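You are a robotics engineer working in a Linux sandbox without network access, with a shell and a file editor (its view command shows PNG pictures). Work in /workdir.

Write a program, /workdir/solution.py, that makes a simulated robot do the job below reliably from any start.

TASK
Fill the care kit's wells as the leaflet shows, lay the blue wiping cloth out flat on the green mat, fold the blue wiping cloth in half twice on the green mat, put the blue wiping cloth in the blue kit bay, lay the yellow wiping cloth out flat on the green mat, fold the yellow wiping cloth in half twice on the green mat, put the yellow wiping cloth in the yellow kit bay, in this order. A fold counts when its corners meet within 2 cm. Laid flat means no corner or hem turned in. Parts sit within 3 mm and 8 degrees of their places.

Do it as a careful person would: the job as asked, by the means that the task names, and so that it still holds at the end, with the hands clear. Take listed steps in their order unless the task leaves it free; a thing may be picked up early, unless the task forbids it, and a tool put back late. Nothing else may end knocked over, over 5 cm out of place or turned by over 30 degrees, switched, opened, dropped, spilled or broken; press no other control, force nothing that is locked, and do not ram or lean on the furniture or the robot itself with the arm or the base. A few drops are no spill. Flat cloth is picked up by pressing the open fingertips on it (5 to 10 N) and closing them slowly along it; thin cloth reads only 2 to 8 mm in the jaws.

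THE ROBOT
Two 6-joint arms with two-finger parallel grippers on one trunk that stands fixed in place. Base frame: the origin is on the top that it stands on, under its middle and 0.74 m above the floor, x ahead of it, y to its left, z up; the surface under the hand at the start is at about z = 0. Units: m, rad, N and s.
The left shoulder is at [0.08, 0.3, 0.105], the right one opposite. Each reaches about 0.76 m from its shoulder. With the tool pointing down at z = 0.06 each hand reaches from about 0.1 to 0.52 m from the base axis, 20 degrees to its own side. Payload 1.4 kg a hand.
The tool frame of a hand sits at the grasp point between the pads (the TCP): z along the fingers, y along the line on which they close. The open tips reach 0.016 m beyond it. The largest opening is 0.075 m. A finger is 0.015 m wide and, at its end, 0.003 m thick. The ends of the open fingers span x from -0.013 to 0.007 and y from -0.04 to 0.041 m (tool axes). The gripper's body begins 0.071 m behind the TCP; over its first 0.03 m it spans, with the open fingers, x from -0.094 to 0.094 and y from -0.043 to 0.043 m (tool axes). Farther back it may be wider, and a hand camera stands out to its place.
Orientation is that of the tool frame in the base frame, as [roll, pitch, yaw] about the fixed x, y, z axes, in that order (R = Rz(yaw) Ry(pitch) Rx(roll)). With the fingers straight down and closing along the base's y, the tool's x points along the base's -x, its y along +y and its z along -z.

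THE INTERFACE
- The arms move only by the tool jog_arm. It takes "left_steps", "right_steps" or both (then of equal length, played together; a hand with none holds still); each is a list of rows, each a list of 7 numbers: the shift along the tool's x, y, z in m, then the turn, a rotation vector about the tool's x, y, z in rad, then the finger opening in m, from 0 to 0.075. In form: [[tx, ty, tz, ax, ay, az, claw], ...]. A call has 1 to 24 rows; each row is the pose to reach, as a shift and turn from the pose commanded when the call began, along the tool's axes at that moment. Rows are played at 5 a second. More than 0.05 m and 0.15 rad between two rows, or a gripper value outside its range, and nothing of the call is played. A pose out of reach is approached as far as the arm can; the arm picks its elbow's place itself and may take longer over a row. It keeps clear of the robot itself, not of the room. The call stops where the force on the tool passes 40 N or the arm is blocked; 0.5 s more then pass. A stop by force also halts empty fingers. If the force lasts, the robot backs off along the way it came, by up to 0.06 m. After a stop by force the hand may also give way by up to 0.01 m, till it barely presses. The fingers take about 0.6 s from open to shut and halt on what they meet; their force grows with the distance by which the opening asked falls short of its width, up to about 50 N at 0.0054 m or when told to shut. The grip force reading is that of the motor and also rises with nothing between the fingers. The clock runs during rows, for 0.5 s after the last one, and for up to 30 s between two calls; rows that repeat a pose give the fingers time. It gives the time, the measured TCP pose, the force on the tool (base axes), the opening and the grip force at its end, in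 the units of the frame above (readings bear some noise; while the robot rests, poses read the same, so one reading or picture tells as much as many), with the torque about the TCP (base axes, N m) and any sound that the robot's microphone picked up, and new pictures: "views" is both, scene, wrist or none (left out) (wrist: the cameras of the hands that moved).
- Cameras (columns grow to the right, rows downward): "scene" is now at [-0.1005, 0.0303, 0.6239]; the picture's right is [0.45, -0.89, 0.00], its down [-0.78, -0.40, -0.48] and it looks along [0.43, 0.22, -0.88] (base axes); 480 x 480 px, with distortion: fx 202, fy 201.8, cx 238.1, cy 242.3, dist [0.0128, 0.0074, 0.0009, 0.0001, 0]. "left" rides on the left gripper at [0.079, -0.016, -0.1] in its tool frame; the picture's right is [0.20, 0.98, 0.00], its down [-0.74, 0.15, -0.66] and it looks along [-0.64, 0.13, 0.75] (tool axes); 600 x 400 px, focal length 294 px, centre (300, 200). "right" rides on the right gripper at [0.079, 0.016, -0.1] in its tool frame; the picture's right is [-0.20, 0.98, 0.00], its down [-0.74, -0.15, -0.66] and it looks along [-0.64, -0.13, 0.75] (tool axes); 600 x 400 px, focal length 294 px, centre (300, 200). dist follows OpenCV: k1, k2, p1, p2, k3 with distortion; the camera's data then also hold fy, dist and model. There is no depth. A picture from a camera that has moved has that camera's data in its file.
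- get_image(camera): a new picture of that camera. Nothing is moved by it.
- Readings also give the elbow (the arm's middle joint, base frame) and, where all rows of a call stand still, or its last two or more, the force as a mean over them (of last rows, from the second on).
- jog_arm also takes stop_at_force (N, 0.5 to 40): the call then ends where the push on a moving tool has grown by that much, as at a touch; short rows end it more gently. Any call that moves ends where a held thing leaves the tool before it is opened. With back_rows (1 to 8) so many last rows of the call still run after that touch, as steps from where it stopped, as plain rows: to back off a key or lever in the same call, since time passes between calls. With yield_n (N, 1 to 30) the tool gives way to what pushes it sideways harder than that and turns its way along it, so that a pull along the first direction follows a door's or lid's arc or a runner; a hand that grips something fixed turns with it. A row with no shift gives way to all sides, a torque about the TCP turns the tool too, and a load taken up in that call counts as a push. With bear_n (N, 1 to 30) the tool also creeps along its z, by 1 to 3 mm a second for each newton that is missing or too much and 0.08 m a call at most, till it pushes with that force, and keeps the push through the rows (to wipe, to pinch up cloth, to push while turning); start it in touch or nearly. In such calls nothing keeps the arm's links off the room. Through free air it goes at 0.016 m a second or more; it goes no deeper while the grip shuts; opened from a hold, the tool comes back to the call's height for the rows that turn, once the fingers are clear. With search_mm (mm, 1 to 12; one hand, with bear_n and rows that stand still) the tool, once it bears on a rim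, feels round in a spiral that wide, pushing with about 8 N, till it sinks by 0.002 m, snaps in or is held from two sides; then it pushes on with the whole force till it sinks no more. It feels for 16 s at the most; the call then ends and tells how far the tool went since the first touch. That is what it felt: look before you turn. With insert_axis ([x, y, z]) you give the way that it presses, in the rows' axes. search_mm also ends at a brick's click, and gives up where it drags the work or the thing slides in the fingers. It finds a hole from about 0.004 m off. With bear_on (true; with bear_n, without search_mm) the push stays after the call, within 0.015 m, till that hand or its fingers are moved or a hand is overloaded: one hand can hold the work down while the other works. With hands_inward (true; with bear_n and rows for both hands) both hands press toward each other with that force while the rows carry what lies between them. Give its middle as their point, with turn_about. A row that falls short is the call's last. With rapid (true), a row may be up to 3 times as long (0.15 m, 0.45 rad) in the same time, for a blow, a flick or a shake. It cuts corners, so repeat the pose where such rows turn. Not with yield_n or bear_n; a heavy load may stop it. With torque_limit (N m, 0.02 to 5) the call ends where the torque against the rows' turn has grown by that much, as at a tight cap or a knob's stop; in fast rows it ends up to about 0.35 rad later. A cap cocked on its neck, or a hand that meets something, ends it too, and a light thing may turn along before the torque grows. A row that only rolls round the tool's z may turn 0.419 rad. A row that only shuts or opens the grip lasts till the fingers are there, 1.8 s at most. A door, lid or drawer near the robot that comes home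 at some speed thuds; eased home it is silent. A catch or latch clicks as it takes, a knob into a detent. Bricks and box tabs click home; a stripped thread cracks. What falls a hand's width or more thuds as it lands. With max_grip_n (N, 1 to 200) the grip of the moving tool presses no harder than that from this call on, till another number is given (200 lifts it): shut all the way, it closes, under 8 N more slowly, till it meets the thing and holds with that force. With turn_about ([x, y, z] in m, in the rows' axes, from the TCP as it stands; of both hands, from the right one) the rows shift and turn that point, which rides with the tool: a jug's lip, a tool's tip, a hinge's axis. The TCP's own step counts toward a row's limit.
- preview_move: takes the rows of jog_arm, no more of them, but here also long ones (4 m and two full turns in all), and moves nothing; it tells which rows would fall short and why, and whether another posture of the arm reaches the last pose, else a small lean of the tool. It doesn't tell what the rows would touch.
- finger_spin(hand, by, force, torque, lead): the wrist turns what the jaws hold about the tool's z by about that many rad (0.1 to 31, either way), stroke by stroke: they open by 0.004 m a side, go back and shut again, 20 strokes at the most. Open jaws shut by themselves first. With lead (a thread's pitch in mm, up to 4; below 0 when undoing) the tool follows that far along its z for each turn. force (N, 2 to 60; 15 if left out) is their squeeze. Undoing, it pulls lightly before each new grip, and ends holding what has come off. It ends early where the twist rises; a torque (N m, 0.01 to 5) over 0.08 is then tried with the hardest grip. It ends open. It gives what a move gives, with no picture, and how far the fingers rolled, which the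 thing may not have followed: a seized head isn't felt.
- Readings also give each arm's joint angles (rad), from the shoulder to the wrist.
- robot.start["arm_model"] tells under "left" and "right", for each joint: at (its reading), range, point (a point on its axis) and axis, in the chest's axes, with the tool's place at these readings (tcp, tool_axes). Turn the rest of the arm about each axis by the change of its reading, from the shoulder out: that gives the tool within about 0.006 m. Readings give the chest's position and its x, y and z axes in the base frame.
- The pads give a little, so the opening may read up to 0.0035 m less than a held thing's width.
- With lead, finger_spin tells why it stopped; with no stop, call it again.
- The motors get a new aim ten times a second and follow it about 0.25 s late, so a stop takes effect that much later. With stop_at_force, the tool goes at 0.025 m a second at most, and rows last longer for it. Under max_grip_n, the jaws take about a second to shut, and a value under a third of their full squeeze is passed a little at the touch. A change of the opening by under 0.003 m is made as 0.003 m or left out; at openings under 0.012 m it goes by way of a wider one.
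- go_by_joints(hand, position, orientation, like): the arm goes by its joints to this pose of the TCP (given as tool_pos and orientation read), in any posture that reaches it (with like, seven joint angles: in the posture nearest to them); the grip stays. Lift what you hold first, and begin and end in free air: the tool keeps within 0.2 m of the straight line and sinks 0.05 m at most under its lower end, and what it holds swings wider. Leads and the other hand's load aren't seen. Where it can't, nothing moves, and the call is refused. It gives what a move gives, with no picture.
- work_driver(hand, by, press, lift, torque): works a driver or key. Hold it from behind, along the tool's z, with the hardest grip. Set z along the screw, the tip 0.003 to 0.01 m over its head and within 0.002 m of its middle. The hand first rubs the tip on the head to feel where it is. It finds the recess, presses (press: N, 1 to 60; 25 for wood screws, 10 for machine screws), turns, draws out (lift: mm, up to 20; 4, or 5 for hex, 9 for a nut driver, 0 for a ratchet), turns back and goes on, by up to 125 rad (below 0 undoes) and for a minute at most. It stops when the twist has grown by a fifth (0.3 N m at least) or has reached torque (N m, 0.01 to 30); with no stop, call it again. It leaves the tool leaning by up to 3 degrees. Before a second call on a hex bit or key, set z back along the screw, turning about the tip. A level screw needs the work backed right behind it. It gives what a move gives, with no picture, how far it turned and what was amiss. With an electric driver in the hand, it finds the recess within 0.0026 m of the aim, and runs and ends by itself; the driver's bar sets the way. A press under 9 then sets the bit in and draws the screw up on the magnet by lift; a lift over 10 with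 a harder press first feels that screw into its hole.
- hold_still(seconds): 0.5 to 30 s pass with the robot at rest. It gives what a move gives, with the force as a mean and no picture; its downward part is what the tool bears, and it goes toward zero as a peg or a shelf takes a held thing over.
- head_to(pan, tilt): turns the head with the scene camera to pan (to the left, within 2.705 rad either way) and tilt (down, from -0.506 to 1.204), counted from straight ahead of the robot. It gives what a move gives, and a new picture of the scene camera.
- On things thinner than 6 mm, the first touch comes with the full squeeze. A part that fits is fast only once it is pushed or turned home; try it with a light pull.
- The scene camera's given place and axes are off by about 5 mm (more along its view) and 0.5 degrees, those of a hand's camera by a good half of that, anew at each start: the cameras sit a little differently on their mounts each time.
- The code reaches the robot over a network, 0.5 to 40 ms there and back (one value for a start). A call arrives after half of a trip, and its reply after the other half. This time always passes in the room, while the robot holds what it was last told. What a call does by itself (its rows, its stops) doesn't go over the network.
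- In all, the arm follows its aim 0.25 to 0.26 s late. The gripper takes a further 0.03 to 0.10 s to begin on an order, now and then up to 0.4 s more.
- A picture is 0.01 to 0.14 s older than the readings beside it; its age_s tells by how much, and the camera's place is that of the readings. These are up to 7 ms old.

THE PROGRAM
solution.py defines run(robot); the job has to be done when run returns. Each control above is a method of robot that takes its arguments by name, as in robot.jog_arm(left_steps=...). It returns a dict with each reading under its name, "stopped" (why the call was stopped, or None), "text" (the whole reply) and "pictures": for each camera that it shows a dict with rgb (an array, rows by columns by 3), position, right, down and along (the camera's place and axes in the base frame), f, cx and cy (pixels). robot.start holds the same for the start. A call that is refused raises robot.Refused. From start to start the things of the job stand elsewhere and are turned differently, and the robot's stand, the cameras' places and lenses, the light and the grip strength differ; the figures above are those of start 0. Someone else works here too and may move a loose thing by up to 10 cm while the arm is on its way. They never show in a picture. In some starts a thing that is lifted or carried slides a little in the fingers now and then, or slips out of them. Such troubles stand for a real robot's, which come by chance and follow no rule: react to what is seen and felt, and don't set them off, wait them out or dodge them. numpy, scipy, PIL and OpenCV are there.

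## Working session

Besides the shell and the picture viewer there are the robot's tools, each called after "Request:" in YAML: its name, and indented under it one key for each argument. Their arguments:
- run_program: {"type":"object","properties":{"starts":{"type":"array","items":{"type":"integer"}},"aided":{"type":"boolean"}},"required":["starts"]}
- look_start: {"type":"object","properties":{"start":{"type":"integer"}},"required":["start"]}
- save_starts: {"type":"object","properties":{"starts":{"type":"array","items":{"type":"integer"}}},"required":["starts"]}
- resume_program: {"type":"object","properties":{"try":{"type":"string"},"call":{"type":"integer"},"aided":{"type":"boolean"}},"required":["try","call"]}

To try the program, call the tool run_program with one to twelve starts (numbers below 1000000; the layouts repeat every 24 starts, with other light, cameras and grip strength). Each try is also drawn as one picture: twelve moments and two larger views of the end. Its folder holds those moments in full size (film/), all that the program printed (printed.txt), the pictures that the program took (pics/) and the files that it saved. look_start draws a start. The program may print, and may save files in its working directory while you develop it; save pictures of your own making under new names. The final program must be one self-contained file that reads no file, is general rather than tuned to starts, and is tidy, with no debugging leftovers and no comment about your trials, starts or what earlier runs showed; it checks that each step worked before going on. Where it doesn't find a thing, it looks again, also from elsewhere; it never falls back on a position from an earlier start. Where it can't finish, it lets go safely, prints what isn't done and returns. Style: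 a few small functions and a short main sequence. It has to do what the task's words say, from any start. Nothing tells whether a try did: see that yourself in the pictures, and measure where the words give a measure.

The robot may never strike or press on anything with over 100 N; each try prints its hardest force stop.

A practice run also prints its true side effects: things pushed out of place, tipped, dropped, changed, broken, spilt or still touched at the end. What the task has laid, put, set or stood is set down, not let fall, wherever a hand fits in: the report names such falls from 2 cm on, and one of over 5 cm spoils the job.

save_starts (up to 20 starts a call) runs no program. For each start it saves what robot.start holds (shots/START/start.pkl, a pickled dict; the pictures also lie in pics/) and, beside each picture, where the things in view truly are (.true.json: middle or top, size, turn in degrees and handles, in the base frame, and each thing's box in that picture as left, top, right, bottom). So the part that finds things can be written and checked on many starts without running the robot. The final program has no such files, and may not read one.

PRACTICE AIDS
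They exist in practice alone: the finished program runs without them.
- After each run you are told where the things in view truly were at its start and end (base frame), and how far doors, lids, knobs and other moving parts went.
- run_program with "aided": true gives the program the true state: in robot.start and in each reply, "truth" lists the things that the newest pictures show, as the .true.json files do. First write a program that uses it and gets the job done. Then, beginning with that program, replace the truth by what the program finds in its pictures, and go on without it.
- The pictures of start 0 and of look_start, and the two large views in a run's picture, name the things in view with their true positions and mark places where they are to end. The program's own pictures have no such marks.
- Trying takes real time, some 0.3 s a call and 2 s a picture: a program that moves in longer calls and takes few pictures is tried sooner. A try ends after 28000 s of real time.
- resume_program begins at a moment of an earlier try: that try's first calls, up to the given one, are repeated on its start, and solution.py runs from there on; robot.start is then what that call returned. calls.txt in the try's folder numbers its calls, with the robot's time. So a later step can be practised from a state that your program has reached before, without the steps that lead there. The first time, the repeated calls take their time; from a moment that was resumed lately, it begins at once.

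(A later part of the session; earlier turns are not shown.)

View /workdir/tmp/m0.png

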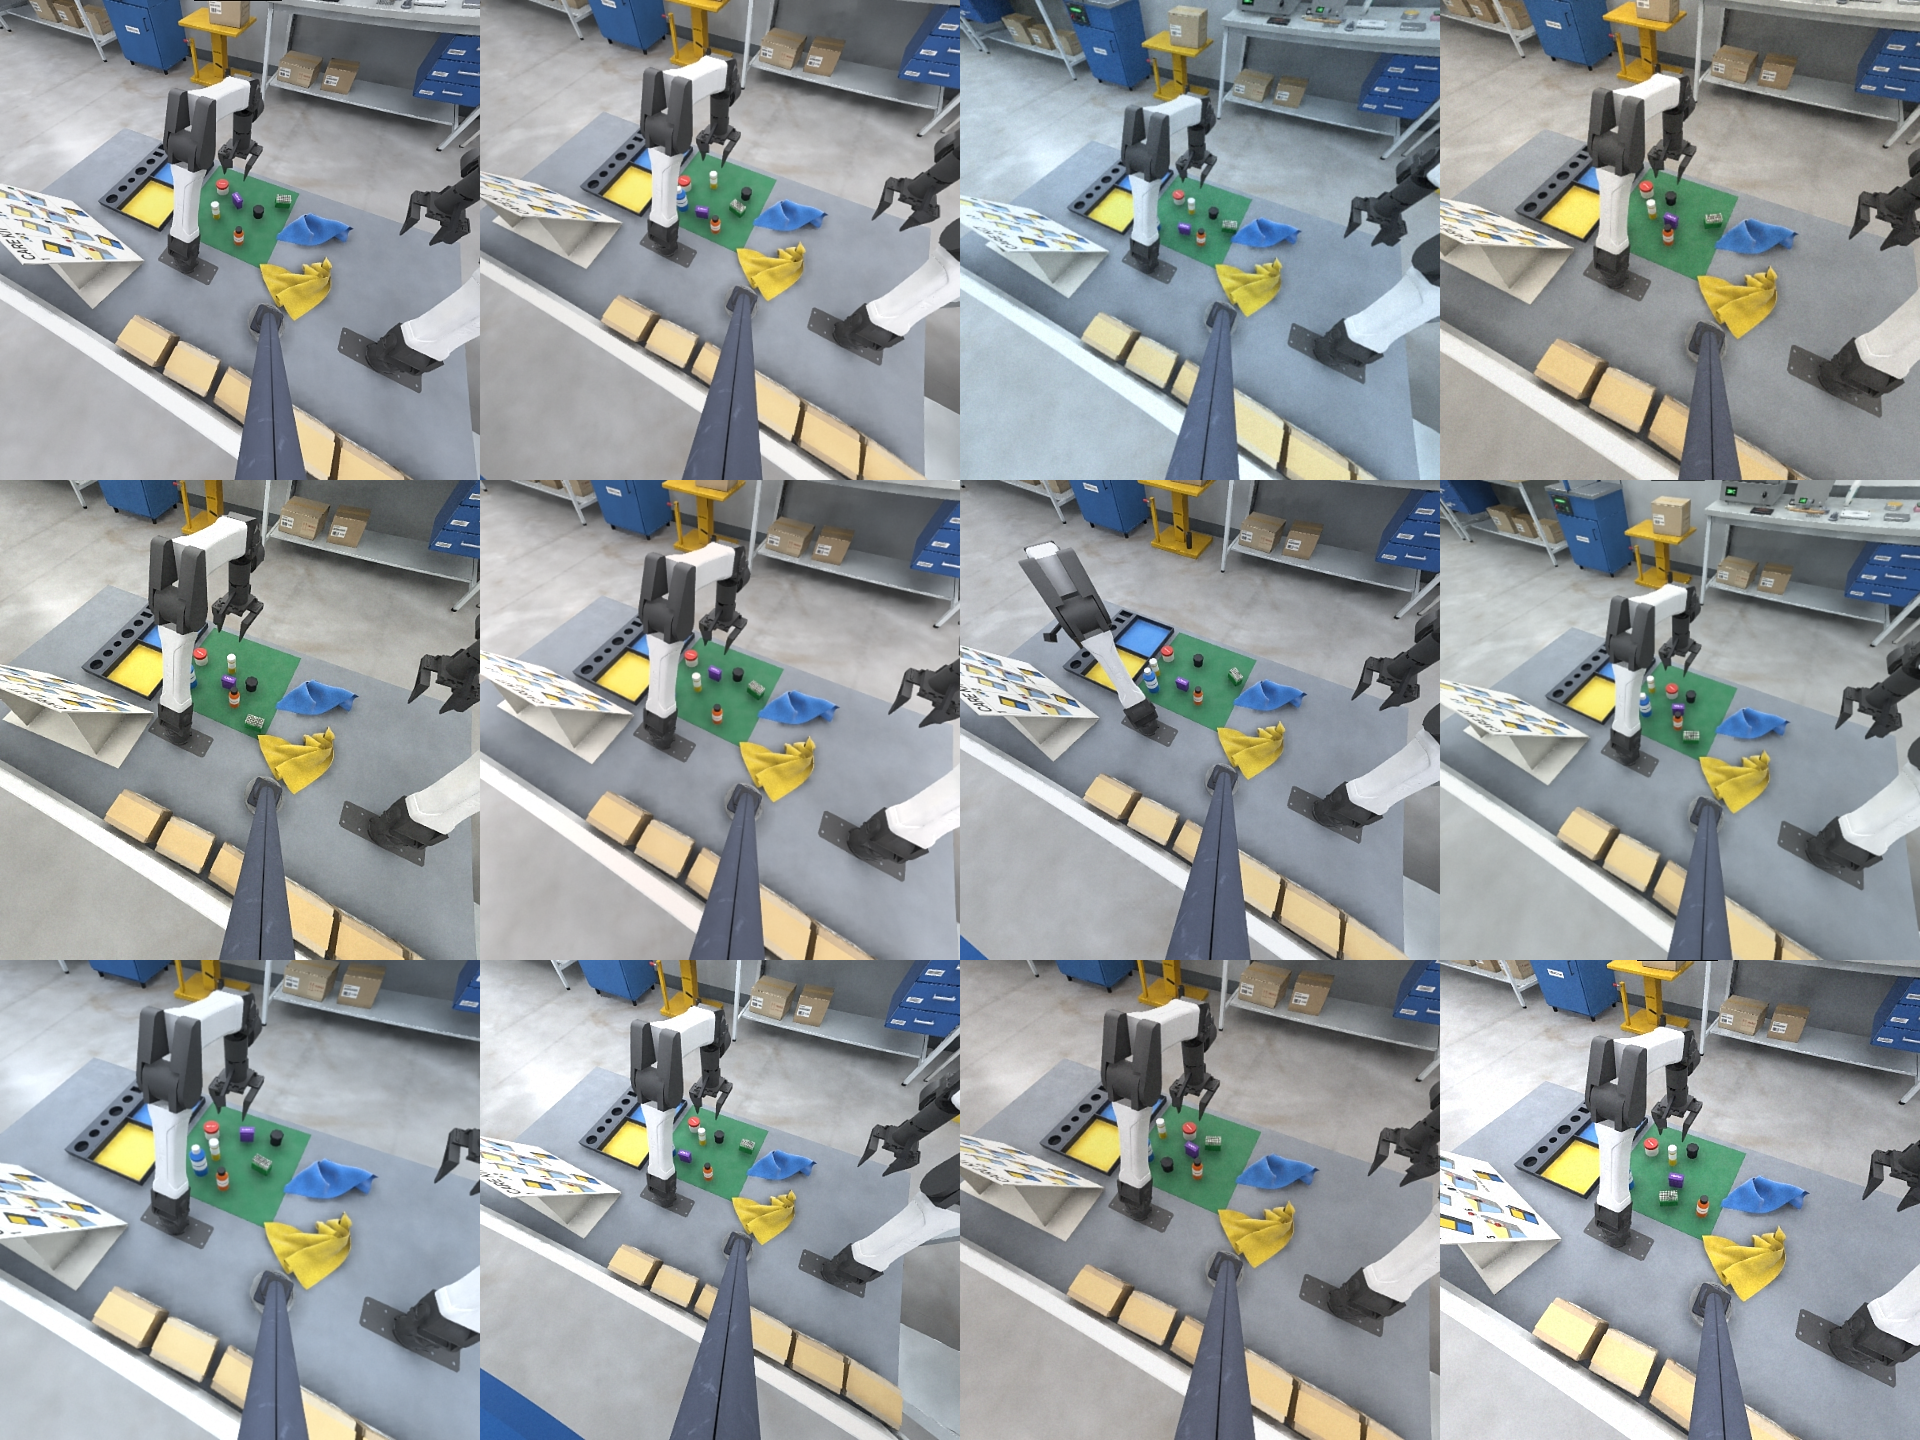

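View /workdir/tmp/m1.png

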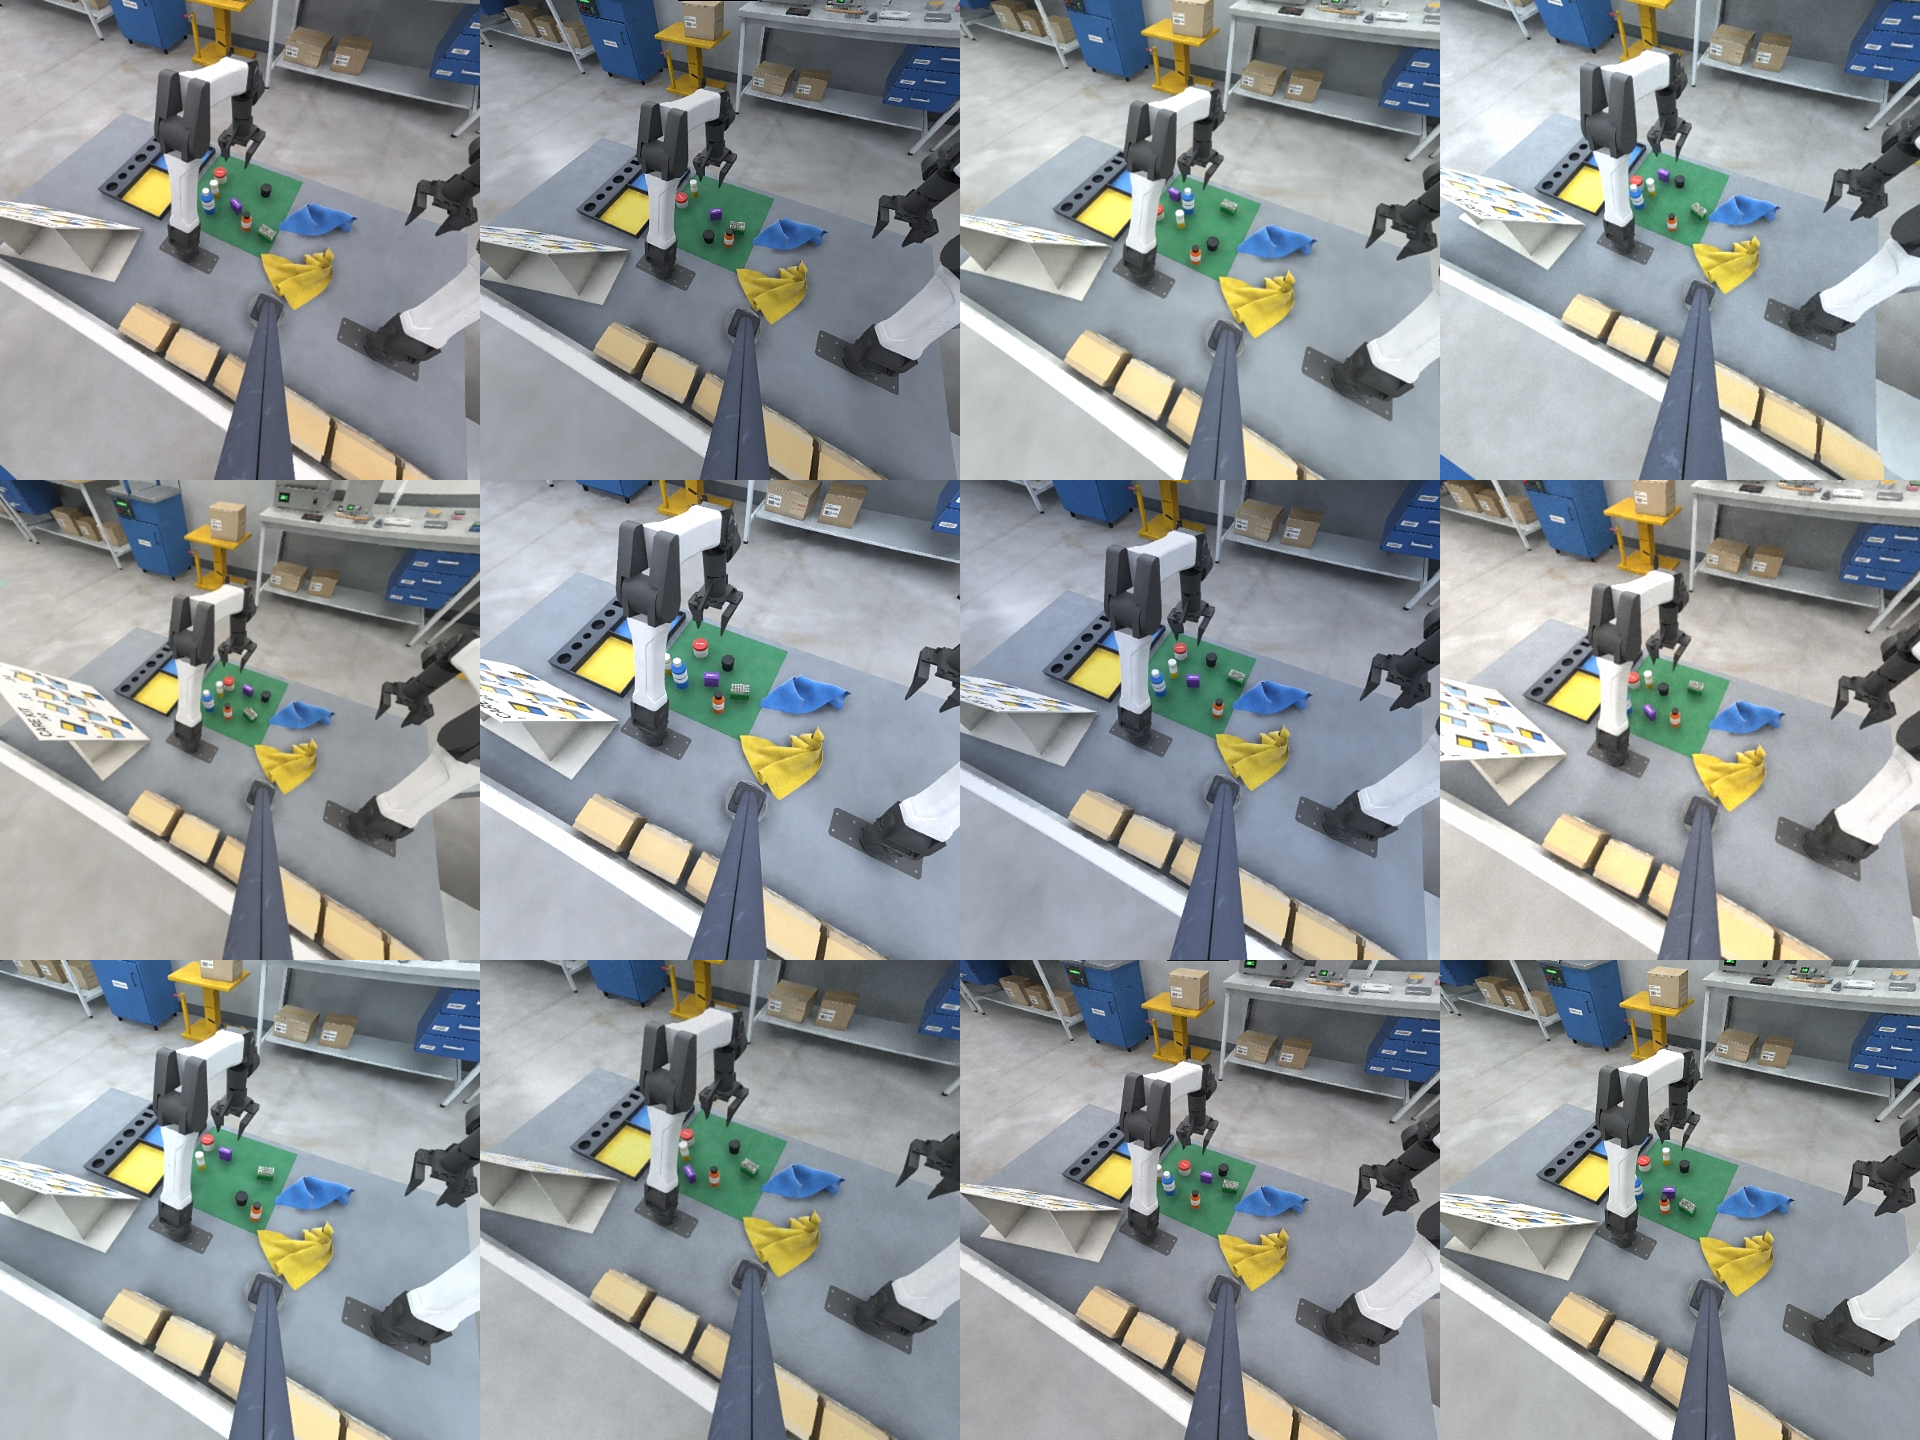

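```bash
cd /workdir; python3 -c "
import json,pickle
for i in range(24):
    t=json.load(open(f'shots/{i}/pics/000_scene.true.json'))['things']
    s=pickle.load(open(f'shots/{i}/start.pkl','rb'))
    print('==',i,s['head pan, tilt'],s['left_tool_pos'],s['right_tool_pos'],s['pictures']['scene']['position'],s['pictures']['scene']['f'],s['pictures']['left']['f'],s['chest position'])
    for o in t:
        print('  ',o['name'],o.get('centre',o.get('top')),o.get('size'),o.get('yaw'),o.get('lies_open',''))
"
```

```text
== 0 [0.469, 1.072] [0.3976, 0.2966, 0.1102] [0.3966, -0.2965, 0.1188] [-0.1005  0.0303  0.6239] 202.0 294.2 [0.0, -0.0001, 0.1049]
   defoamer bottle [0.209, 0.186, 0.045] [0.032, 0.032, 0.085] 72.0 
   test strip tube [0.269, 0.308, 0.039] [0.028, 0.028, 0.074] 76.0 
   grease pot [0.392, 0.348, 0.024] [0.048, 0.048, 0.044] 108.0 
   drain stopper [0.344, 0.171, 0.022] [0.042, 0.042, 0.04] 88.0 
   fuse case [0.355, 0.264, 0.025] [0.046, 0.024, 0.046] 56.0 
   hand brush [0.43, 0.107, 0.024] [0.056, 0.03, 0.044] 112.0 
   wiping cloth [0.378, -0.049, 0.019] None None 0.25
   green mat [0.335, 0.25, 0.002] [0.37, 0.37] 90.0 
   blue kit bay [0.412, 0.555, 0.004] [0.19, 0.19] 90.0 
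   wiping cloth [0.166, -0.065, 0.016] None None 0.3
   yellow kit bay [0.218, 0.555, 0.004] [0.19, 0.19] 90.0 
   care kit tray [0.315, 0.597, 0.012] [0.281, 0.392, 0.024] 90.0 
== 1 [0.464, 1.141] [0.3973, 0.2966, 0.1071] [0.3978, -0.2961, 0.1162] [-0.1048  0.0276  0.6194] 192.7 294.2 [-0.0001, 0.0, 0.1049]
   cleaner bottle [0.227, 0.339, 0.057] [0.042, 0.042, 0.11] 70.0 
   defoamer bottle [0.196, 0.184, 0.045] [0.032, 0.032, 0.085] 86.0 
   test strip tube [0.369, 0.28, 0.039] [0.028, 0.028, 0.074] 98.0 
   grease pot [0.315, 0.38, 0.024] [0.048, 0.048, 0.044] 90.0 
   drain stopper [0.379, 0.145, 0.022] [0.042, 0.042, 0.04] 88.0 
   fuse case [0.228, 0.254, 0.025] [0.046, 0.024, 0.046] 106.0 
   hand brush [0.302, 0.147, 0.024] [0.056, 0.03, 0.044] 74.0 
   wiping cloth [0.378, -0.049, 0.019] None None 0.25
   green mat [0.335, 0.25, 0.002] [0.37, 0.37] 90.0 
   blue kit bay [0.412, 0.555, 0.004] [0.19, 0.19] 90.0 
   wiping cloth [0.166, -0.065, 0.016] None None 0.3
   yellow kit bay [0.218, 0.555, 0.004] [0.19, 0.19] 90.0 
   care kit tray [0.315, 0.597, 0.012] [0.281, 0.392, 0.024] 90.0 
== 2 [0.452, 1.051] [0.3964, 0.2964, 0.1098] [0.3966, -0.2965, 0.1181] [-0.0987  0.0298  0.6252] 188.3 294.2 [-0.0001, -0.0, 0.1051]
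   cleaner bottle [0.204, 0.364, 0.057] [0.042, 0.042, 0.11] 71.0 
   defoamer bottle [0.223, 0.172, 0.045] [0.032, 0.032, 0.085] 60.0 
   test strip tube [0.339, 0.27, 0.039] [0.028, 0.028, 0.074] 78.0 
   grease pot [0.37, 0.348, 0.024] [0.048, 0.048, 0.044] 75.0 
   drain stopper [0.359, 0.182, 0.022] [0.042, 0.042, 0.04] 93.0 
   fuse case [0.237, 0.248, 0.025] [0.046, 0.024, 0.046] 101.0 
   hand brush [0.324, 0.1, 0.024] [0.056, 0.03, 0.044] 107.0 
   wiping cloth [0.378, -0.049, 0.019] None None 0.25
   green mat [0.335, 0.25, 0.002] [0.37, 0.37] 90.0 
   blue kit bay [0.412, 0.555, 0.004] [0.19, 0.19] 90.0 
   wiping cloth [0.166, -0.065, 0.016] None None 0.3
   yellow kit bay [0.218, 0.555, 0.004] [0.19, 0.19] 90.0 
   care kit tray [0.315, 0.597, 0.012] [0.281, 0.392, 0.024] 90.0 
== 3 [0.429, 1.026] [0.3976, 0.2962, 0.11] [0.3976, -0.2968, 0.1182] [-0.0965  0.0291  0.6269] 225.1 294.2 [0.0, 0.0001, 0.1051]
   defoamer bottle [0.235, 0.215, 0.045] [0.032, 0.032, 0.085] 76.0 
   test strip tube [0.305, 0.309, 0.039] [0.028, 0.028, 0.074] 116.0 
   grease pot [0.389, 0.377, 0.024] [0.048, 0.048, 0.044] 68.0 
   drain stopper [0.389, 0.28, 0.022] [0.042, 0.042, 0.04] 94.0 
   fuse case [0.299, 0.235, 0.025] [0.046, 0.024, 0.046] 88.0 
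   hand brush [0.358, 0.11, 0.024] [0.056, 0.03, 0.044] 121.0 
   wiping cloth [0.378, -0.049, 0.019] None None 0.25
   blue kit bay [0.412, 0.555, 0.004] [0.19, 0.19] 90.0 
   wiping cloth [0.166, -0.065, 0.016] None None 0.3
   yellow kit bay [0.218, 0.555, 0.004] [0.19, 0.19] 90.0 
   care kit tray [0.315, 0.597, 0.012] [0.281, 0.392, 0.024] 90.0 
== 4 [0.459, 1.114] [0.3974, 0.2968, 0.1258] [0.3969, -0.2968, 0.1179] [-0.1028  0.0282  0.6212] 215.6 294.2 [0.0001, -0.0001, 0.1052]
   cleaner bottle [0.238, 0.37, 0.057] [0.042, 0.042, 0.11] 83.0 
   defoamer bottle [0.231, 0.2, 0.045] [0.032, 0.032, 0.085] 110.0 
   test strip tube [0.35, 0.269, 0.039] [0.028, 0.028, 0.074] 76.0 
   grease pot [0.343, 0.39, 0.024] [0.048, 0.048, 0.044] 75.0 
   drain stopper [0.314, 0.177, 0.022] [0.042, 0.042, 0.04] 109.0 
   fuse case [0.286, 0.247, 0.025] [0.046, 0.024, 0.046] 95.0 
   hand brush [0.186, 0.109, 0.024] [0.056, 0.03, 0.044] 96.0 
   wiping cloth [0.378, -0.049, 0.019] None None 0.25
   green mat [0.335, 0.25, 0.002] [0.37, 0.37] 90.0 
   blue kit bay [0.412, 0.555, 0.004] [0.19, 0.19] 90.0 
   wiping cloth [0.166, -0.065, 0.016] None None 0.3
   yellow kit bay [0.218, 0.555, 0.004] [0.19, 0.19] 90.0 
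   care kit tray [0.315, 0.597, 0.012] [0.281, 0.392, 0.024] 90.0 
== 5 [0.476, 1.077] [0.3968, 0.2966, 0.1103] [0.3971, -0.2964, 0.1184] [-0.1011  0.0304  0.6235] 211.7 294.2 [0.0, -0.0002, 0.1052]
   defoamer bottle [0.2, 0.185, 0.045] [0.032, 0.032, 0.085] 78.0 
   test strip tube [0.28, 0.306, 0.039] [0.028, 0.028, 0.074] 89.0 
   grease pot [0.379, 0.391, 0.024] [0.048, 0.048, 0.044] 97.0 
   drain stopper [0.392, 0.202, 0.022] [0.042, 0.042, 0.04] 77.0 
   fuse case [0.355, 0.277, 0.025] [0.046, 0.024, 0.046] 87.0 
   hand brush [0.359, 0.117, 0.024] [0.056, 0.03, 0.044] 73.0 
   wiping cloth [0.378, -0.049, 0.019] None None 0.25
   green mat [0.335, 0.25, 0.002] [0.37, 0.37] 90.0 
   blue kit bay [0.412, 0.555, 0.004] [0.19, 0.19] 90.0 
   wiping cloth [0.166, -0.065, 0.016] None None 0.3
   yellow kit bay [0.218, 0.555, 0.004] [0.19, 0.19] 90.0 
   care kit tray [0.315, 0.597, 0.012] [0.281, 0.392, 0.024] 90.0 
== 6 [0.473, 1.136] [0.1883, 0.629, 0.1103] [0.3969, -0.2966, 0.1192] [-0.1047  0.0283  0.6197] 190.5 294.2 [-0.0001, -0.0002, 0.105]
   cleaner bottle [0.202, 0.371, 0.057] [0.042, 0.042, 0.11] 92.0 
   defoamer bottle [0.228, 0.193, 0.045] [0.032, 0.032, 0.085] 60.0 
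   test strip tube [0.27, 0.399, 0.039] [0.028, 0.028, 0.074] 93.0 
   grease pot [0.363, 0.4, 0.024] [0.048, 0.048, 0.044] 74.0 
   drain stopper [0.39, 0.274, 0.022] [0.042, 0.042, 0.04] 85.0 
   fuse case [0.257, 0.273, 0.025] [0.046, 0.024, 0.046] 90.0 
   hand brush [0.381, 0.109, 0.024] [0.056, 0.03, 0.044] 56.0 
   wiping cloth [0.378, -0.049, 0.019] None None 0.25
   green mat [0.335, 0.25, 0.002] [0.37, 0.37] 90.0 
   blue kit bay [0.412, 0.555, 0.004] [0.19, 0.19] 90.0 
   wiping cloth [0.166, -0.065, 0.016] None None 0.3
   yellow kit bay [0.218, 0.555, 0.004] [0.19, 0.19] 90.0 
   care kit tray [0.315, 0.597, 0.012] [0.281, 0.392, 0.024] 90.0 
   leaflet [-0.051, 0.698, 0.133] [0.42, 0.193, 0.265] 81.0 
== 7 [0.461, 1.011] [0.3963, 0.2966, 0.1105] [0.3967, -0.297, 0.1188] [-0.096   0.0317  0.6275] 199.7 294.2 [-0.0002, -0.0001, 0.1049]
   cleaner bottle [0.239, 0.341, 0.057] [0.042, 0.042, 0.11] 65.0 
   defoamer bottle [0.237, 0.204, 0.045] [0.032, 0.032, 0.085] 78.0 
   test strip tube [0.347, 0.379, 0.039] [0.028, 0.028, 0.074] 79.0 
   grease pot [0.364, 0.294, 0.024] [0.048, 0.048, 0.044] 70.0 
   drain stopper [0.373, 0.215, 0.022] [0.042, 0.042, 0.04] 78.0 
   fuse case [0.293, 0.231, 0.025] [0.046, 0.024, 0.046] 115.0 
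   hand brush [0.208, 0.138, 0.024] [0.056, 0.03, 0.044] 114.0 
   wiping cloth [0.378, -0.049, 0.019] None None 0.25
   blue kit bay [0.412, 0.555, 0.004] [0.19, 0.19] 90.0 
   wiping cloth [0.166, -0.065, 0.016] None None 0.3
   yellow kit bay [0.218, 0.555, 0.004] [0.19, 0.19] 90.0 
   care kit tray [0.315, 0.597, 0.012] [0.281, 0.392, 0.024] 90.0 
== 8 [0.452, 1.101] [0.3962, 0.2965, 0.1104] [0.3969, -0.2964, 0.1184] [-0.1019  0.0282  0.6218] 247.3 294.2 [0.0002, 0.0, 0.105]
   cleaner bottle [0.239, 0.323, 0.057] [0.042, 0.042, 0.11] 85.0 
   defoamer bottle [0.219, 0.238, 0.045] [0.032, 0.032, 0.085] 97.0 
   test strip tube [0.304, 0.307, 0.039] [0.028, 0.028, 0.074] 105.0 
   grease pot [0.378, 0.359, 0.024] [0.048, 0.048, 0.044] 119.0 
   drain stopper [0.439, 0.16, 0.022] [0.042, 0.042, 0.04] 70.0 
   fuse case [0.411, 0.249, 0.025] [0.046, 0.024, 0.046] 114.0 
   hand brush [0.323, 0.162, 0.024] [0.056, 0.03, 0.044] 79.0 
   wiping cloth [0.378, -0.049, 0.019] None None 0.25
   green mat [0.335, 0.25, 0.002] [0.37, 0.37] 90.0 
   blue kit bay [0.412, 0.555, 0.004] [0.19, 0.19] 90.0 
   wiping cloth [0.166, -0.065, 0.016] None None 0.3
   yellow kit bay [0.218, 0.555, 0.004] [0.19, 0.19] 90.0 
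   care kit tray [0.315, 0.597, 0.012] [0.281, 0.392, 0.024] 90.0 
== 9 [0.428, 1.18] [0.3969, 0.2962, 0.11] [0.3979, -0.2966, 0.1184] [-0.1065  0.0244  0.617 ] 183.4 294.2 [0.0001, 0.0001, 0.1049]
   cleaner bottle [0.241, 0.387, 0.057] [0.042, 0.042, 0.11] 71.0 
   defoamer bottle [0.204, 0.201, 0.045] [0.032, 0.032, 0.085] 67.0 
   test strip tube [0.341, 0.293, 0.039] [0.028, 0.028, 0.074] 94.0 
   grease pot [0.396, 0.358, 0.024] [0.048, 0.048, 0.044] 66.0 
   drain stopper [0.383, 0.237, 0.022] [0.042, 0.042, 0.04] 88.0 
   fuse case [0.238, 0.317, 0.025] [0.046, 0.024, 0.046] 95.0 
   hand brush [0.386, 0.116, 0.024] [0.056, 0.03, 0.044] 90.0 
   wiping cloth [0.378, -0.049, 0.019] None None 0.25
   green mat [0.335, 0.25, 0.002] [0.37, 0.37] 90.0 
   blue kit bay [0.412, 0.555, 0.004] [0.19, 0.19] 90.0 
   wiping cloth [0.166, -0.065, 0.016] None None 0.3
   yellow kit bay [0.218, 0.555, 0.004] [0.19, 0.19] 90.0 
   care kit tray [0.315, 0.597, 0.012] [0.281, 0.392, 0.024] 90.0 
== 10 [0.45, 1.126] [0.3955, 0.2965, 0.1037] [0.3979, -0.2965, 0.1165] [-0.1035  0.0273  0.6203] 219.5 294.2 [-0.0002, 0.0001, 0.1049]
   cleaner bottle [0.24, 0.381, 0.057] [0.042, 0.042, 0.11] 94.0 
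   defoamer bottle [0.247, 0.196, 0.045] [0.032, 0.032, 0.085] 87.0 
   test strip tube [0.345, 0.381, 0.039] [0.028, 0.028, 0.074] 108.0 
   grease pot [0.389, 0.294, 0.024] [0.048, 0.048, 0.044] 62.0 
   drain stopper [0.231, 0.297, 0.022] [0.042, 0.042, 0.04] 107.0 
   fuse case [0.317, 0.25, 0.025] [0.046, 0.024, 0.046] 80.0 
   hand brush [0.376, 0.197, 0.024] [0.056, 0.03, 0.044] 111.0 
   wiping cloth [0.378, -0.049, 0.019] None None 0.25
   wiping cloth [0.166, -0.065, 0.016] None None 0.3
   yellow kit bay [0.218, 0.555, 0.004] [0.19, 0.19] 90.0 
   care kit tray [0.315, 0.597, 0.012] [0.281, 0.392, 0.024] 90.0 
== 11 [0.456, 1.033] [0.3963, 0.2967, 0.1024] [0.399, -0.2964, 0.1167] [-0.0977  0.0305  0.6264] 232.9 294.2 [0.0001, 0.0, 0.1047]
   cleaner bottle [0.221, 0.368, 0.057] [0.042, 0.042, 0.11] 102.0 
   defoamer bottle [0.23, 0.115, 0.045] [0.032, 0.032, 0.085] 75.0 
   test strip tube [0.367, 0.28, 0.039] [0.028, 0.028, 0.074] 68.0 
   grease pot [0.382, 0.368, 0.024] [0.048, 0.048, 0.044] 64.0 
   drain stopper [0.429, 0.234, 0.022] [0.042, 0.042, 0.04] 75.0 
   fuse case [0.29, 0.229, 0.025] [0.046, 0.024, 0.046] 103.0 
   hand brush [0.222, 0.221, 0.024] [0.056, 0.03, 0.044] 119.0 
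   wiping cloth [0.378, -0.049, 0.019] None None 0.25
   green mat [0.335, 0.25, 0.002] [0.37, 0.37] 90.0 
   blue kit bay [0.412, 0.555, 0.004] [0.19, 0.19] 90.0 
   wiping cloth [0.166, -0.065, 0.016] None None 0.3
   yellow kit bay [0.218, 0.555, 0.004] [0.19, 0.19] 90.0 
   care kit tray [0.315, 0.597, 0.012] [0.281, 0.392, 0.024] 90.0 
== 12 [0.473, 1.107] [0.3951, 0.2969, 0.1131] [0.3977, -0.2971, 0.1179] [-0.1029  0.0292  0.6215] 206.1 294.2 [0.0001, -0.0, 0.1049]
   cleaner bottle [0.237, 0.323, 0.057] [0.042, 0.042, 0.11] 104.0 
   defoamer bottle [0.231, 0.173, 0.045] [0.032, 0.032, 0.085] 120.0 
   test strip tube [0.304, 0.337, 0.039] [0.028, 0.028, 0.074] 88.0 
   grease pot [0.383, 0.36, 0.024] [0.048, 0.048, 0.044] 110.0 
   drain stopper [0.397, 0.173, 0.022] [0.042, 0.042, 0.04] 124.0 
   fuse case [0.282, 0.238, 0.025] [0.046, 0.024, 0.046] 66.0 
   hand brush [0.229, 0.097, 0.024] [0.056, 0.03, 0.044] 79.0 
   wiping cloth [0.378, -0.049, 0.019] None None 0.25
   green mat [0.335, 0.25, 0.002] [0.37, 0.37] 90.0 
   wiping cloth [0.166, -0.065, 0.016] None None 0.3
   yellow kit bay [0.218, 0.555, 0.004] [0.19, 0.19] 90.0 
   care kit tray [0.315, 0.597, 0.012] [0.281, 0.392, 0.024] 90.0 
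== 13 [0.442, 1.04] [0.397, 0.2966, 0.1097] [0.3971, -0.2968, 0.1175] [-0.0977  0.0294  0.6259] 201.7 294.2 [-0.0, 0.0001, 0.105]
   defoamer bottle [0.24, 0.149, 0.045] [0.032, 0.032, 0.085] 72.0 
   test strip tube [0.397, 0.371, 0.039] [0.028, 0.028, 0.074] 117.0 
   grease pot [0.332, 0.392, 0.024] [0.048, 0.048, 0.044] 68.0 
   drain stopper [0.227, 0.22, 0.022] [0.042, 0.042, 0.04] 117.0 
   fuse case [0.326, 0.24, 0.025] [0.046, 0.024, 0.046] 125.0 
   hand brush [0.303, 0.144, 0.024] [0.056, 0.03, 0.044] 109.0 
   wiping cloth [0.378, -0.049, 0.019] None None 0.25
   green mat [0.335, 0.25, 0.002] [0.37, 0.37] 90.0 
   blue kit bay [0.412, 0.555, 0.004] [0.19, 0.19] 90.0 
   wiping cloth [0.166, -0.065, 0.016] None None 0.3
   yellow kit bay [0.218, 0.555, 0.004] [0.19, 0.19] 90.0 
   care kit tray [0.315, 0.597, 0.012] [0.281, 0.392, 0.024] 90.0 
== 14 [0.468, 1.021] [0.3985, 0.2968, 0.1119] [0.3977, -0.2963, 0.1172] [-0.0973  0.0316  0.6274] 214.6 294.2 [-0.0, 0.0001, 0.1049]
   cleaner bottle [0.357, 0.299, 0.057] [0.042, 0.042, 0.11] 96.0 
   defoamer bottle [0.182, 0.178, 0.045] [0.032, 0.032, 0.085] 90.0 
   test strip tube [0.283, 0.291, 0.039] [0.028, 0.028, 0.074] 82.0 
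   grease pot [0.281, 0.388, 0.024] [0.048, 0.048, 0.044] 114.0 
   drain stopper [0.252, 0.151, 0.022] [0.042, 0.042, 0.04] 113.0 
   fuse case [0.386, 0.374, 0.025] [0.046, 0.024, 0.046] 84.0 
   hand brush [0.423, 0.165, 0.024] [0.056, 0.03, 0.044] 85.0 
   wiping cloth [0.378, -0.049, 0.019] None None 0.25
   green mat [0.335, 0.25, 0.002] [0.37, 0.37] 90.0 
   blue kit bay [0.412, 0.555, 0.004] [0.19, 0.19] 90.0 
   wiping cloth [0.166, -0.065, 0.016] None None 0.3
   yellow kit bay [0.218, 0.555, 0.004] [0.19, 0.19] 90.0 
   care kit tray [0.315, 0.597, 0.012] [0.281, 0.392, 0.024] 90.0 
== 15 [0.422, 1.154] [0.3994, 0.2968, 0.116] [0.3968, -0.2968, 0.1185] [-0.1046  0.025   0.6186] 190.6 294.2 [0.0002, 0.0002, 0.1048]
   cleaner bottle [0.228, 0.336, 0.057] [0.042, 0.042, 0.11] 86.0 
   defoamer bottle [0.192, 0.179, 0.045] [0.032, 0.032, 0.085] 91.0 
   test strip tube [0.298, 0.317, 0.039] [0.028, 0.028, 0.074] 83.0 
   grease pot [0.303, 0.384, 0.024] [0.048, 0.048, 0.044] 98.0 
   drain stopper [0.384, 0.236, 0.022] [0.042, 0.042, 0.04] 78.0 
   fuse case [0.383, 0.306, 0.025] [0.046, 0.024, 0.046] 87.0 
   hand brush [0.284, 0.115, 0.024] [0.056, 0.03, 0.044] 71.0 
   wiping cloth [0.378, -0.049, 0.019] None None 0.25
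   green mat [0.335, 0.25, 0.002] [0.37, 0.37] 90.0 
   blue kit bay [0.412, 0.555, 0.004] [0.19, 0.19] 90.0 
   wiping cloth [0.166, -0.065, 0.016] None None 0.3
   yellow kit bay [0.218, 0.555, 0.004] [0.19, 0.19] 90.0 
   care kit tray [0.315, 0.597, 0.012] [0.281, 0.392, 0.024] 90.0 
== 16 [0.457, 1.051] [0.3967, 0.2967, 0.1095] [0.3974, -0.297, 0.1176] [-0.0987  0.03    0.6252] 177.1 294.2 [0.0001, -0.0, 0.105]
   cleaner bottle [0.233, 0.323, 0.057] [0.042, 0.042, 0.11] 92.0 
   defoamer bottle [0.231, 0.234, 0.045] [0.032, 0.032, 0.085] 75.0 
   test strip tube [0.318, 0.317, 0.039] [0.028, 0.028, 0.074] 90.0 
   grease pot [0.376, 0.305, 0.024] [0.048, 0.048, 0.044] 97.0 
   drain stopper [0.382, 0.13, 0.022] [0.042, 0.042, 0.04] 101.0 
   fuse case [0.375, 0.211, 0.025] [0.046, 0.024, 0.046] 81.0 
   hand brush [0.266, 0.152, 0.024] [0.056, 0.03, 0.044] 66.0 
   wiping cloth [0.378, -0.049, 0.019] None None 0.25
   green mat [0.335, 0.25, 0.002] [0.37, 0.37] 90.0 
   blue kit bay [0.412, 0.555, 0.004] [0.19, 0.19] 90.0 
   wiping cloth [0.166, -0.065, 0.016] None None 0.3
   yellow kit bay [0.218, 0.555, 0.004] [0.19, 0.19] 90.0 
   care kit tray [0.315, 0.597, 0.012] [0.281, 0.392, 0.024] 90.0 
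== 17 [0.457, 1.112] [0.3966, 0.2964, 0.1125] [0.3977, -0.2968, 0.1201] [-0.1028  0.0282  0.6212] 240.2 294.2 [0.0001, -0.0001, 0.1051]
   cleaner bottle [0.245, 0.32, 0.057] [0.042, 0.042, 0.11] 98.0 
   defoamer bottle [0.213, 0.178, 0.045] [0.032, 0.032, 0.085] 66.0 
   test strip tube [0.268, 0.379, 0.039] [0.028, 0.028, 0.074] 56.0 
   grease pot [0.383, 0.327, 0.024] [0.048, 0.048, 0.044] 115.0 
   drain stopper [0.367, 0.22, 0.022] [0.042, 0.042, 0.04] 86.0 
   fuse case [0.286, 0.237, 0.025] [0.046, 0.024, 0.046] 112.0 
   hand brush [0.284, 0.142, 0.024] [0.056, 0.03, 0.044] 111.0 
   wiping cloth [0.378, -0.049, 0.019] None None 0.25
   green mat [0.335, 0.25, 0.002] [0.37, 0.37] 90.0 
   blue kit bay [0.412, 0.555, 0.004] [0.19, 0.19] 90.0 
   wiping cloth [0.166, -0.065, 0.016] None None 0.3
   yellow kit bay [0.218, 0.555, 0.004] [0.19, 0.19] 90.0 
   care kit tray [0.315, 0.597, 0.012] [0.281, 0.392, 0.024] 90.0 
== 18 [0.433, 1.108] [0.3969, 0.2963, 0.1103] [0.3966, -0.297, 0.1188] [-0.1018  0.0269  0.6214] 212.9 294.2 [-0.0001, -0.0002, 0.1049]
   cleaner bottle [0.23, 0.322, 0.057] [0.042, 0.042, 0.11] 116.0 
   defoamer bottle [0.232, 0.109, 0.045] [0.032, 0.032, 0.085] 93.0 
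   test strip tube [0.315, 0.313, 0.039] [0.028, 0.028, 0.074] 76.0 
   grease pot [0.411, 0.335, 0.024] [0.048, 0.048, 0.044] 122.0 
   drain stopper [0.423, 0.214, 0.022] [0.042, 0.042, 0.04] 72.0 
   fuse case [0.307, 0.232, 0.025] [0.046, 0.024, 0.046] 113.0 
   hand brush [0.383, 0.102, 0.024] [0.056, 0.03, 0.044] 86.0 
   wiping cloth [0.378, -0.049, 0.019] None None 0.25
   blue kit bay [0.412, 0.555, 0.004] [0.19, 0.19] 90.0 
   wiping cloth [0.166, -0.065, 0.016] None None 0.3
   yellow kit bay [0.218, 0.555, 0.004] [0.19, 0.19] 90.0 
   care kit tray [0.315, 0.597, 0.012] [0.281, 0.392, 0.024] 90.0 
== 19 [0.424, 1.025] [0.3973, 0.2965, 0.106] [0.3986, -0.2965, 0.1168] [-0.0963  0.0288  0.6271] 211.1 294.2 [-0.0001, -0.0, 0.1048]
   cleaner bottle [0.224, 0.366, 0.057] [0.042, 0.042, 0.11] 65.0 
   defoamer bottle [0.245, 0.183, 0.045] [0.032, 0.032, 0.085] 101.0 
   test strip tube [0.358, 0.343, 0.039] [0.028, 0.028, 0.074] 82.0 
   grease pot [0.342, 0.403, 0.024] [0.048, 0.048, 0.044] 77.0 
   drain stopper [0.353, 0.28, 0.022] [0.042, 0.042, 0.04] 89.0 
   fuse case [0.237, 0.276, 0.025] [0.046, 0.024, 0.046] 64.0 
   hand brush [0.406, 0.171, 0.024] [0.056, 0.03, 0.044] 96.0 
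   wiping cloth [0.378, -0.049, 0.019] None None 0.25
   green mat [0.335, 0.25, 0.002] [0.37, 0.37] 90.0 
   blue kit bay [0.412, 0.555, 0.004] [0.19, 0.19] 90.0 
   wiping cloth [0.166, -0.065, 0.016] None None 0.3
   yellow kit bay [0.218, 0.555, 0.004] [0.19, 0.19] 90.0 
   care kit tray [0.315, 0.597, 0.012] [0.281, 0.392, 0.024] 90.0 
== 20 [0.44, 1.042] [0.3981, 0.2968, 0.1205] [0.3973, -0.297, 0.1244] [-0.0977  0.0293  0.6259] 215.2 294.2 [-0.0001, -0.0, 0.1049]
   defoamer bottle [0.202, 0.109, 0.045] [0.032, 0.032, 0.085] 77.0 
   test strip tube [0.305, 0.363, 0.039] [0.028, 0.028, 0.074] 96.0 
   grease pot [0.407, 0.392, 0.024] [0.048, 0.048, 0.044] 101.0 
   drain stopper [0.236, 0.172, 0.022] [0.042, 0.042, 0.04] 124.0 
   fuse case [0.383, 0.305, 0.025] [0.046, 0.024, 0.046] 94.0 
   hand brush [0.364, 0.139, 0.024] [0.056, 0.03, 0.044] 106.0 
   wiping cloth [0.378, -0.049, 0.019] None None 0.25
   green mat [0.335, 0.25, 0.002] [0.37, 0.37] 90.0 
   blue kit bay [0.412, 0.555, 0.004] [0.19, 0.19] 90.0 
   wiping cloth [0.166, -0.065, 0.016] None None 0.3
   yellow kit bay [0.218, 0.555, 0.004] [0.19, 0.19] 90.0 
   care kit tray [0.315, 0.597, 0.012] [0.281, 0.392, 0.024] 90.0 
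== 21 [0.475, 1.101] [0.398, 0.2965, 0.1097] [0.3973, -0.2965, 0.1179] [-0.1025  0.0296  0.622 ] 218.4 294.2 [-0.0001, 0.0001, 0.105]
   defoamer bottle [0.233, 0.221, 0.045] [0.032, 0.032, 0.085] 62.0 
   test strip tube [0.278, 0.359, 0.039] [0.028, 0.028, 0.074] 87.0 
   grease pot [0.347, 0.392, 0.024] [0.048, 0.048, 0.044] 82.0 
   drain stopper [0.387, 0.222, 0.022] [0.042, 0.042, 0.04] 56.0 
   fuse case [0.213, 0.302, 0.025] [0.046, 0.024, 0.046] 57.0 
   hand brush [0.326, 0.138, 0.024] [0.056, 0.03, 0.044] 79.0 
   wiping cloth [0.378, -0.049, 0.019] None None 0.25
   green mat [0.335, 0.25, 0.002] [0.37, 0.37] 90.0 
   wiping cloth [0.166, -0.065, 0.016] None None 0.3
   yellow kit bay [0.218, 0.555, 0.004] [0.19, 0.19] 90.0 
   care kit tray [0.315, 0.597, 0.012] [0.281, 0.392, 0.024] 90.0 
== 22 [0.459, 1.014] [0.3961, 0.2964, 0.1073] [0.3989, -0.2975, 0.1179] [-0.093   0.0332  0.621 ] 200.6 294.2 [0.0, -0.0002, 0.1051]
   cleaner bottle [0.245, 0.32, 0.057] [0.042, 0.042, 0.11] 81.0 
   defoamer bottle [0.235, 0.207, 0.045] [0.032, 0.032, 0.085] 78.0 
   test strip tube [0.281, 0.386, 0.039] [0.028, 0.028, 0.074] 62.0 
   grease pot [0.359, 0.318, 0.024] [0.048, 0.048, 0.044] 75.0 
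   drain stopper [0.418, 0.175, 0.022] [0.042, 0.042, 0.04] 92.0 
   fuse case [0.352, 0.217, 0.025] [0.046, 0.024, 0.046] 100.0 
   hand brush [0.352, 0.119, 0.024] [0.056, 0.03, 0.044] 103.0 
   wiping cloth [0.378, -0.049, 0.019] None None 0.25
   green mat [0.335, 0.25, 0.002] [0.37, 0.37] 90.0 
   blue kit bay [0.412, 0.555, 0.004] [0.19, 0.19] 90.0 
   wiping cloth [0.166, -0.065, 0.016] None None 0.3
   yellow kit bay [0.218, 0.555, 0.004] [0.19, 0.19] 90.0 
   care kit tray [0.315, 0.597, 0.012] [0.281, 0.392, 0.024] 90.0 
== 23 [0.459, 1.014] [0.3941, 0.2973, 0.1271] [0.3972, -0.2966, 0.1253] [-0.0967  0.0313  0.6277] 206.3 294.2 [0.0, -0.0001, 0.105]
   cleaner bottle [0.218, 0.35, 0.057] [0.042, 0.042, 0.11] 102.0 
   defoamer bottle [0.204, 0.232, 0.045] [0.032, 0.032, 0.085] 103.0 
   test strip tube [0.403, 0.33, 0.039] [0.028, 0.028, 0.074] 65.0 
   grease pot [0.344, 0.398, 0.024] [0.048, 0.048, 0.044] 83.0 
   drain stopper [0.401, 0.251, 0.022] [0.042, 0.042, 0.04] 93.0 
   fuse case [0.263, 0.247, 0.025] [0.046, 0.024, 0.046] 113.0 
   hand brush [0.237, 0.162, 0.024] [0.056, 0.03, 0.044] 80.0 
   wiping cloth [0.378, -0.049, 0.019] None None 0.25
   green mat [0.335, 0.25, 0.002] [0.37, 0.37] 90.0 
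   blue kit bay [0.412, 0.555, 0.004] [0.19, 0.19] 90.0 
   wiping cloth [0.166, -0.065, 0.016] None None 0.3
   yellow kit bay [0.218, 0.555, 0.004] [0.19, 0.19] 90.0 
   care kit tray [0.315, 0.597, 0.012] [0.281, 0.392, 0.024] 90.0 
```

```bash
cd /workdir; mkdir -p dev
cat > dev/kin0.py <<'EOF'
import numpy as np, cv2
from scipy.spatial.transform import Rotation as Rot

def rotvec(v): return cv2.Rodrigues(np.asarray(v,float))[0]
def logrot(R): return Rot.from_matrix(R).as_rotvec()
def down(yaw=0., lean=(0,0,0)):
    return rotvec(lean)@rotvec([0,0,yaw])@np.diag([-1.,1,-1])
class Kin:
    def __init__(s, m, chest):
        s.at=np.array(m['at']); s.rng=np.array(m['range']); s.pt=np.array(m['point'])+chest; s.ax=np.array(m['axis'])
        s.tcp=np.array(m['tcp'])+chest; s.R=Rot.from_matrix(np.array(m['tool_axes']).T).as_matrix()
    def fk(s,q,full=False):
        R=np.eye(3); t=np.zeros(3); P=[];A=[]
        for i in range(7):
            P.append(R@s.pt[i]+t); A.append(R@s.ax[i])
            r=rotvec(s.ax[i]*(q[i]-s.at[i])); t=t+R@(s.pt[i]-r@s.pt[i]); R=R@r
        p=R@s.tcp+t; 
        if full:
            P=np.array(P);A=np.array(A)
            return p,R@s.R,np.vstack([np.cross(A,p-P).T,A.T]),P
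        return p,R@s.R
    def ik(s,p,R,q=None):
        q=(s.at if q is None else np.array(q)).copy()
        for _ in range(80):
            p0,R0,J,_P=s.fk(q,True)
            e=np.r_[p-p0,0.2*logrot(R@R0.T)]; J[3:]*=0.2
            if np.linalg.norm(e)<1e-4: break
            d=J.T@np.linalg.solve(J@J.T+1e-4*np.eye(6),e); d*=min(1,0.4/np.abs(d).max())
            q=np.clip(q+d,s.rng[:,0],s.rng[:,1])
        return q,np.linalg.norm(e)
class Bot:
    def __init__(s,robot):
        s.r=robot; s.last=robot.start
        s.cmd={h:s.meas(h) for h in('left','right')}
        s.grip={h:min(0.075,s.last[h+'_gripper_width']) for h in('left','right')}
    def meas(s,h): return np.array(s.last[h+'_tool_pos']),Rot.from_euler('xyz',s.last[h+'_orientation']).as_matrix()
    def move(s,h,p,R=None,g=None,step=0.04,hold=0,**kw):
        p0,R0=s.cmd[h]; p=np.array(p,float); R=R0 if R is None else R; g=s.grip[h] if g is None else g
        w=logrot(R0.T@R); n=int(max(1,np.ceil(np.linalg.norm(p-p0)/step),np.ceil(np.linalg.norm(w)/0.13)))
        path=[(p0+(p-p0)*k/n,R0@rotvec(w*k/n)) for k in range(1,n+1)]+[(p,R)]*hold
        while path:
            part,path=path[:24],path[24:]; a,B=s.cmd[h]
            rows=[[*map(float,B.T@(x-a)),*map(float,logrot(B.T@Y)),float(g)] for x,Y in part]
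            k=dict(kw)
            if path: k.pop('views',None)
            s.last=s.r.jog_arm(**{h+'_steps':rows},**k); s.cmd[h]=part[-1]; s.grip[h]=g
            if s.last['stopped']: print('STOP',s.last['stopped']); break
        m=s.meas(h); print(h,'cmd',p.round(4),'err',((m[0]-p)*1000).round(1),np.degrees(logrot(m[1]@R.T)).round(1),'F',s.last[h+'_ft_force'],'w',s.last[h+'_gripper_width'],'t',s.last['time'])
        return s.last
EOF
cat > /tmp/t.py <<'EOF'
import sys; sys.path.insert(0,'dev')
from kin0 import *
import pickle
s=pickle.load(open('shots/0/start.pkl','rb'))
K={h:Kin(s['arm_model'][h],np.array([0,0,.105])) for h in('left','right')}
s6=pickle.load(open('shots/6/start.pkl','rb'))
print(K['left'].fk(s6['left_joint angles'])[0],s6['left_tool_pos'],s6['left_orientation'],s6['left_joint angles'])
for z in (0.015,0.06,0.12,0.2,0.3,0.4,0.5):
  out=[]
  for tilt in (-30,-15,0,15,30,45,60,75,90):
    ok=[r for r in np.arange(0.06,0.85,0.01) if K['left'].ik(np.array([0.06+r,0.3,z]),down(0,(0,-np.radians(tilt),0)))[1]<1e-3]
    out.append(f'{tilt}:{ok[0]:.2f}-{ok[-1]:.2f}' if ok else f'{tilt}:-')
  print(z,*out)
EOF
python3 /tmp/t.py
```

```text
[0.18772462 0.6290238  0.11048781] [0.1883, 0.629, 0.1103] [3.124, 0.0, -3.138] [-1.086, 0.37, 0.0, 1.443, 1.314, 1.58, -1.082]
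0.015 -30:0.06-0.29 -15:0.06-0.38 0:0.06-0.46 15:0.06-0.53 30:0.06-0.60 45:0.13-0.66 60:0.26-0.71 75:0.33-0.75 90:0.51-0.77
0.06 -30:0.06-0.24 -15:0.06-0.35 0:0.06-0.44 15:0.06-0.51 30:0.06-0.58 45:0.10-0.65 60:0.18-0.71 75:0.31-0.75 90:0.44-0.77
0.12 -30:- -15:0.08-0.25 0:0.06-0.39 15:0.06-0.48 30:0.06-0.55 45:0.06-0.62 60:0.14-0.69 75:0.21-0.74 90:0.33-0.77
0.2 -30:- -15:- 0:- 15:0.13-0.40 30:0.08-0.50 45:0.06-0.58 60:0.06-0.65 75:0.15-0.71 90:0.22-0.75
0.3 -30:- -15:- 0:- 15:- 30:0.23-0.35 45:0.11-0.49 60:0.06-0.58 75:0.06-0.66 90:0.10-0.71
0.4 -30:- -15:- 0:- 15:- 30:- 45:- 60:0.13-0.45 75:0.06-0.57 90:0.06-0.65
0.5 -30:- -15:- 0:- 15:- 30:- 45:- 60:- 75:0.17-0.37 90:0.06-0.53
```

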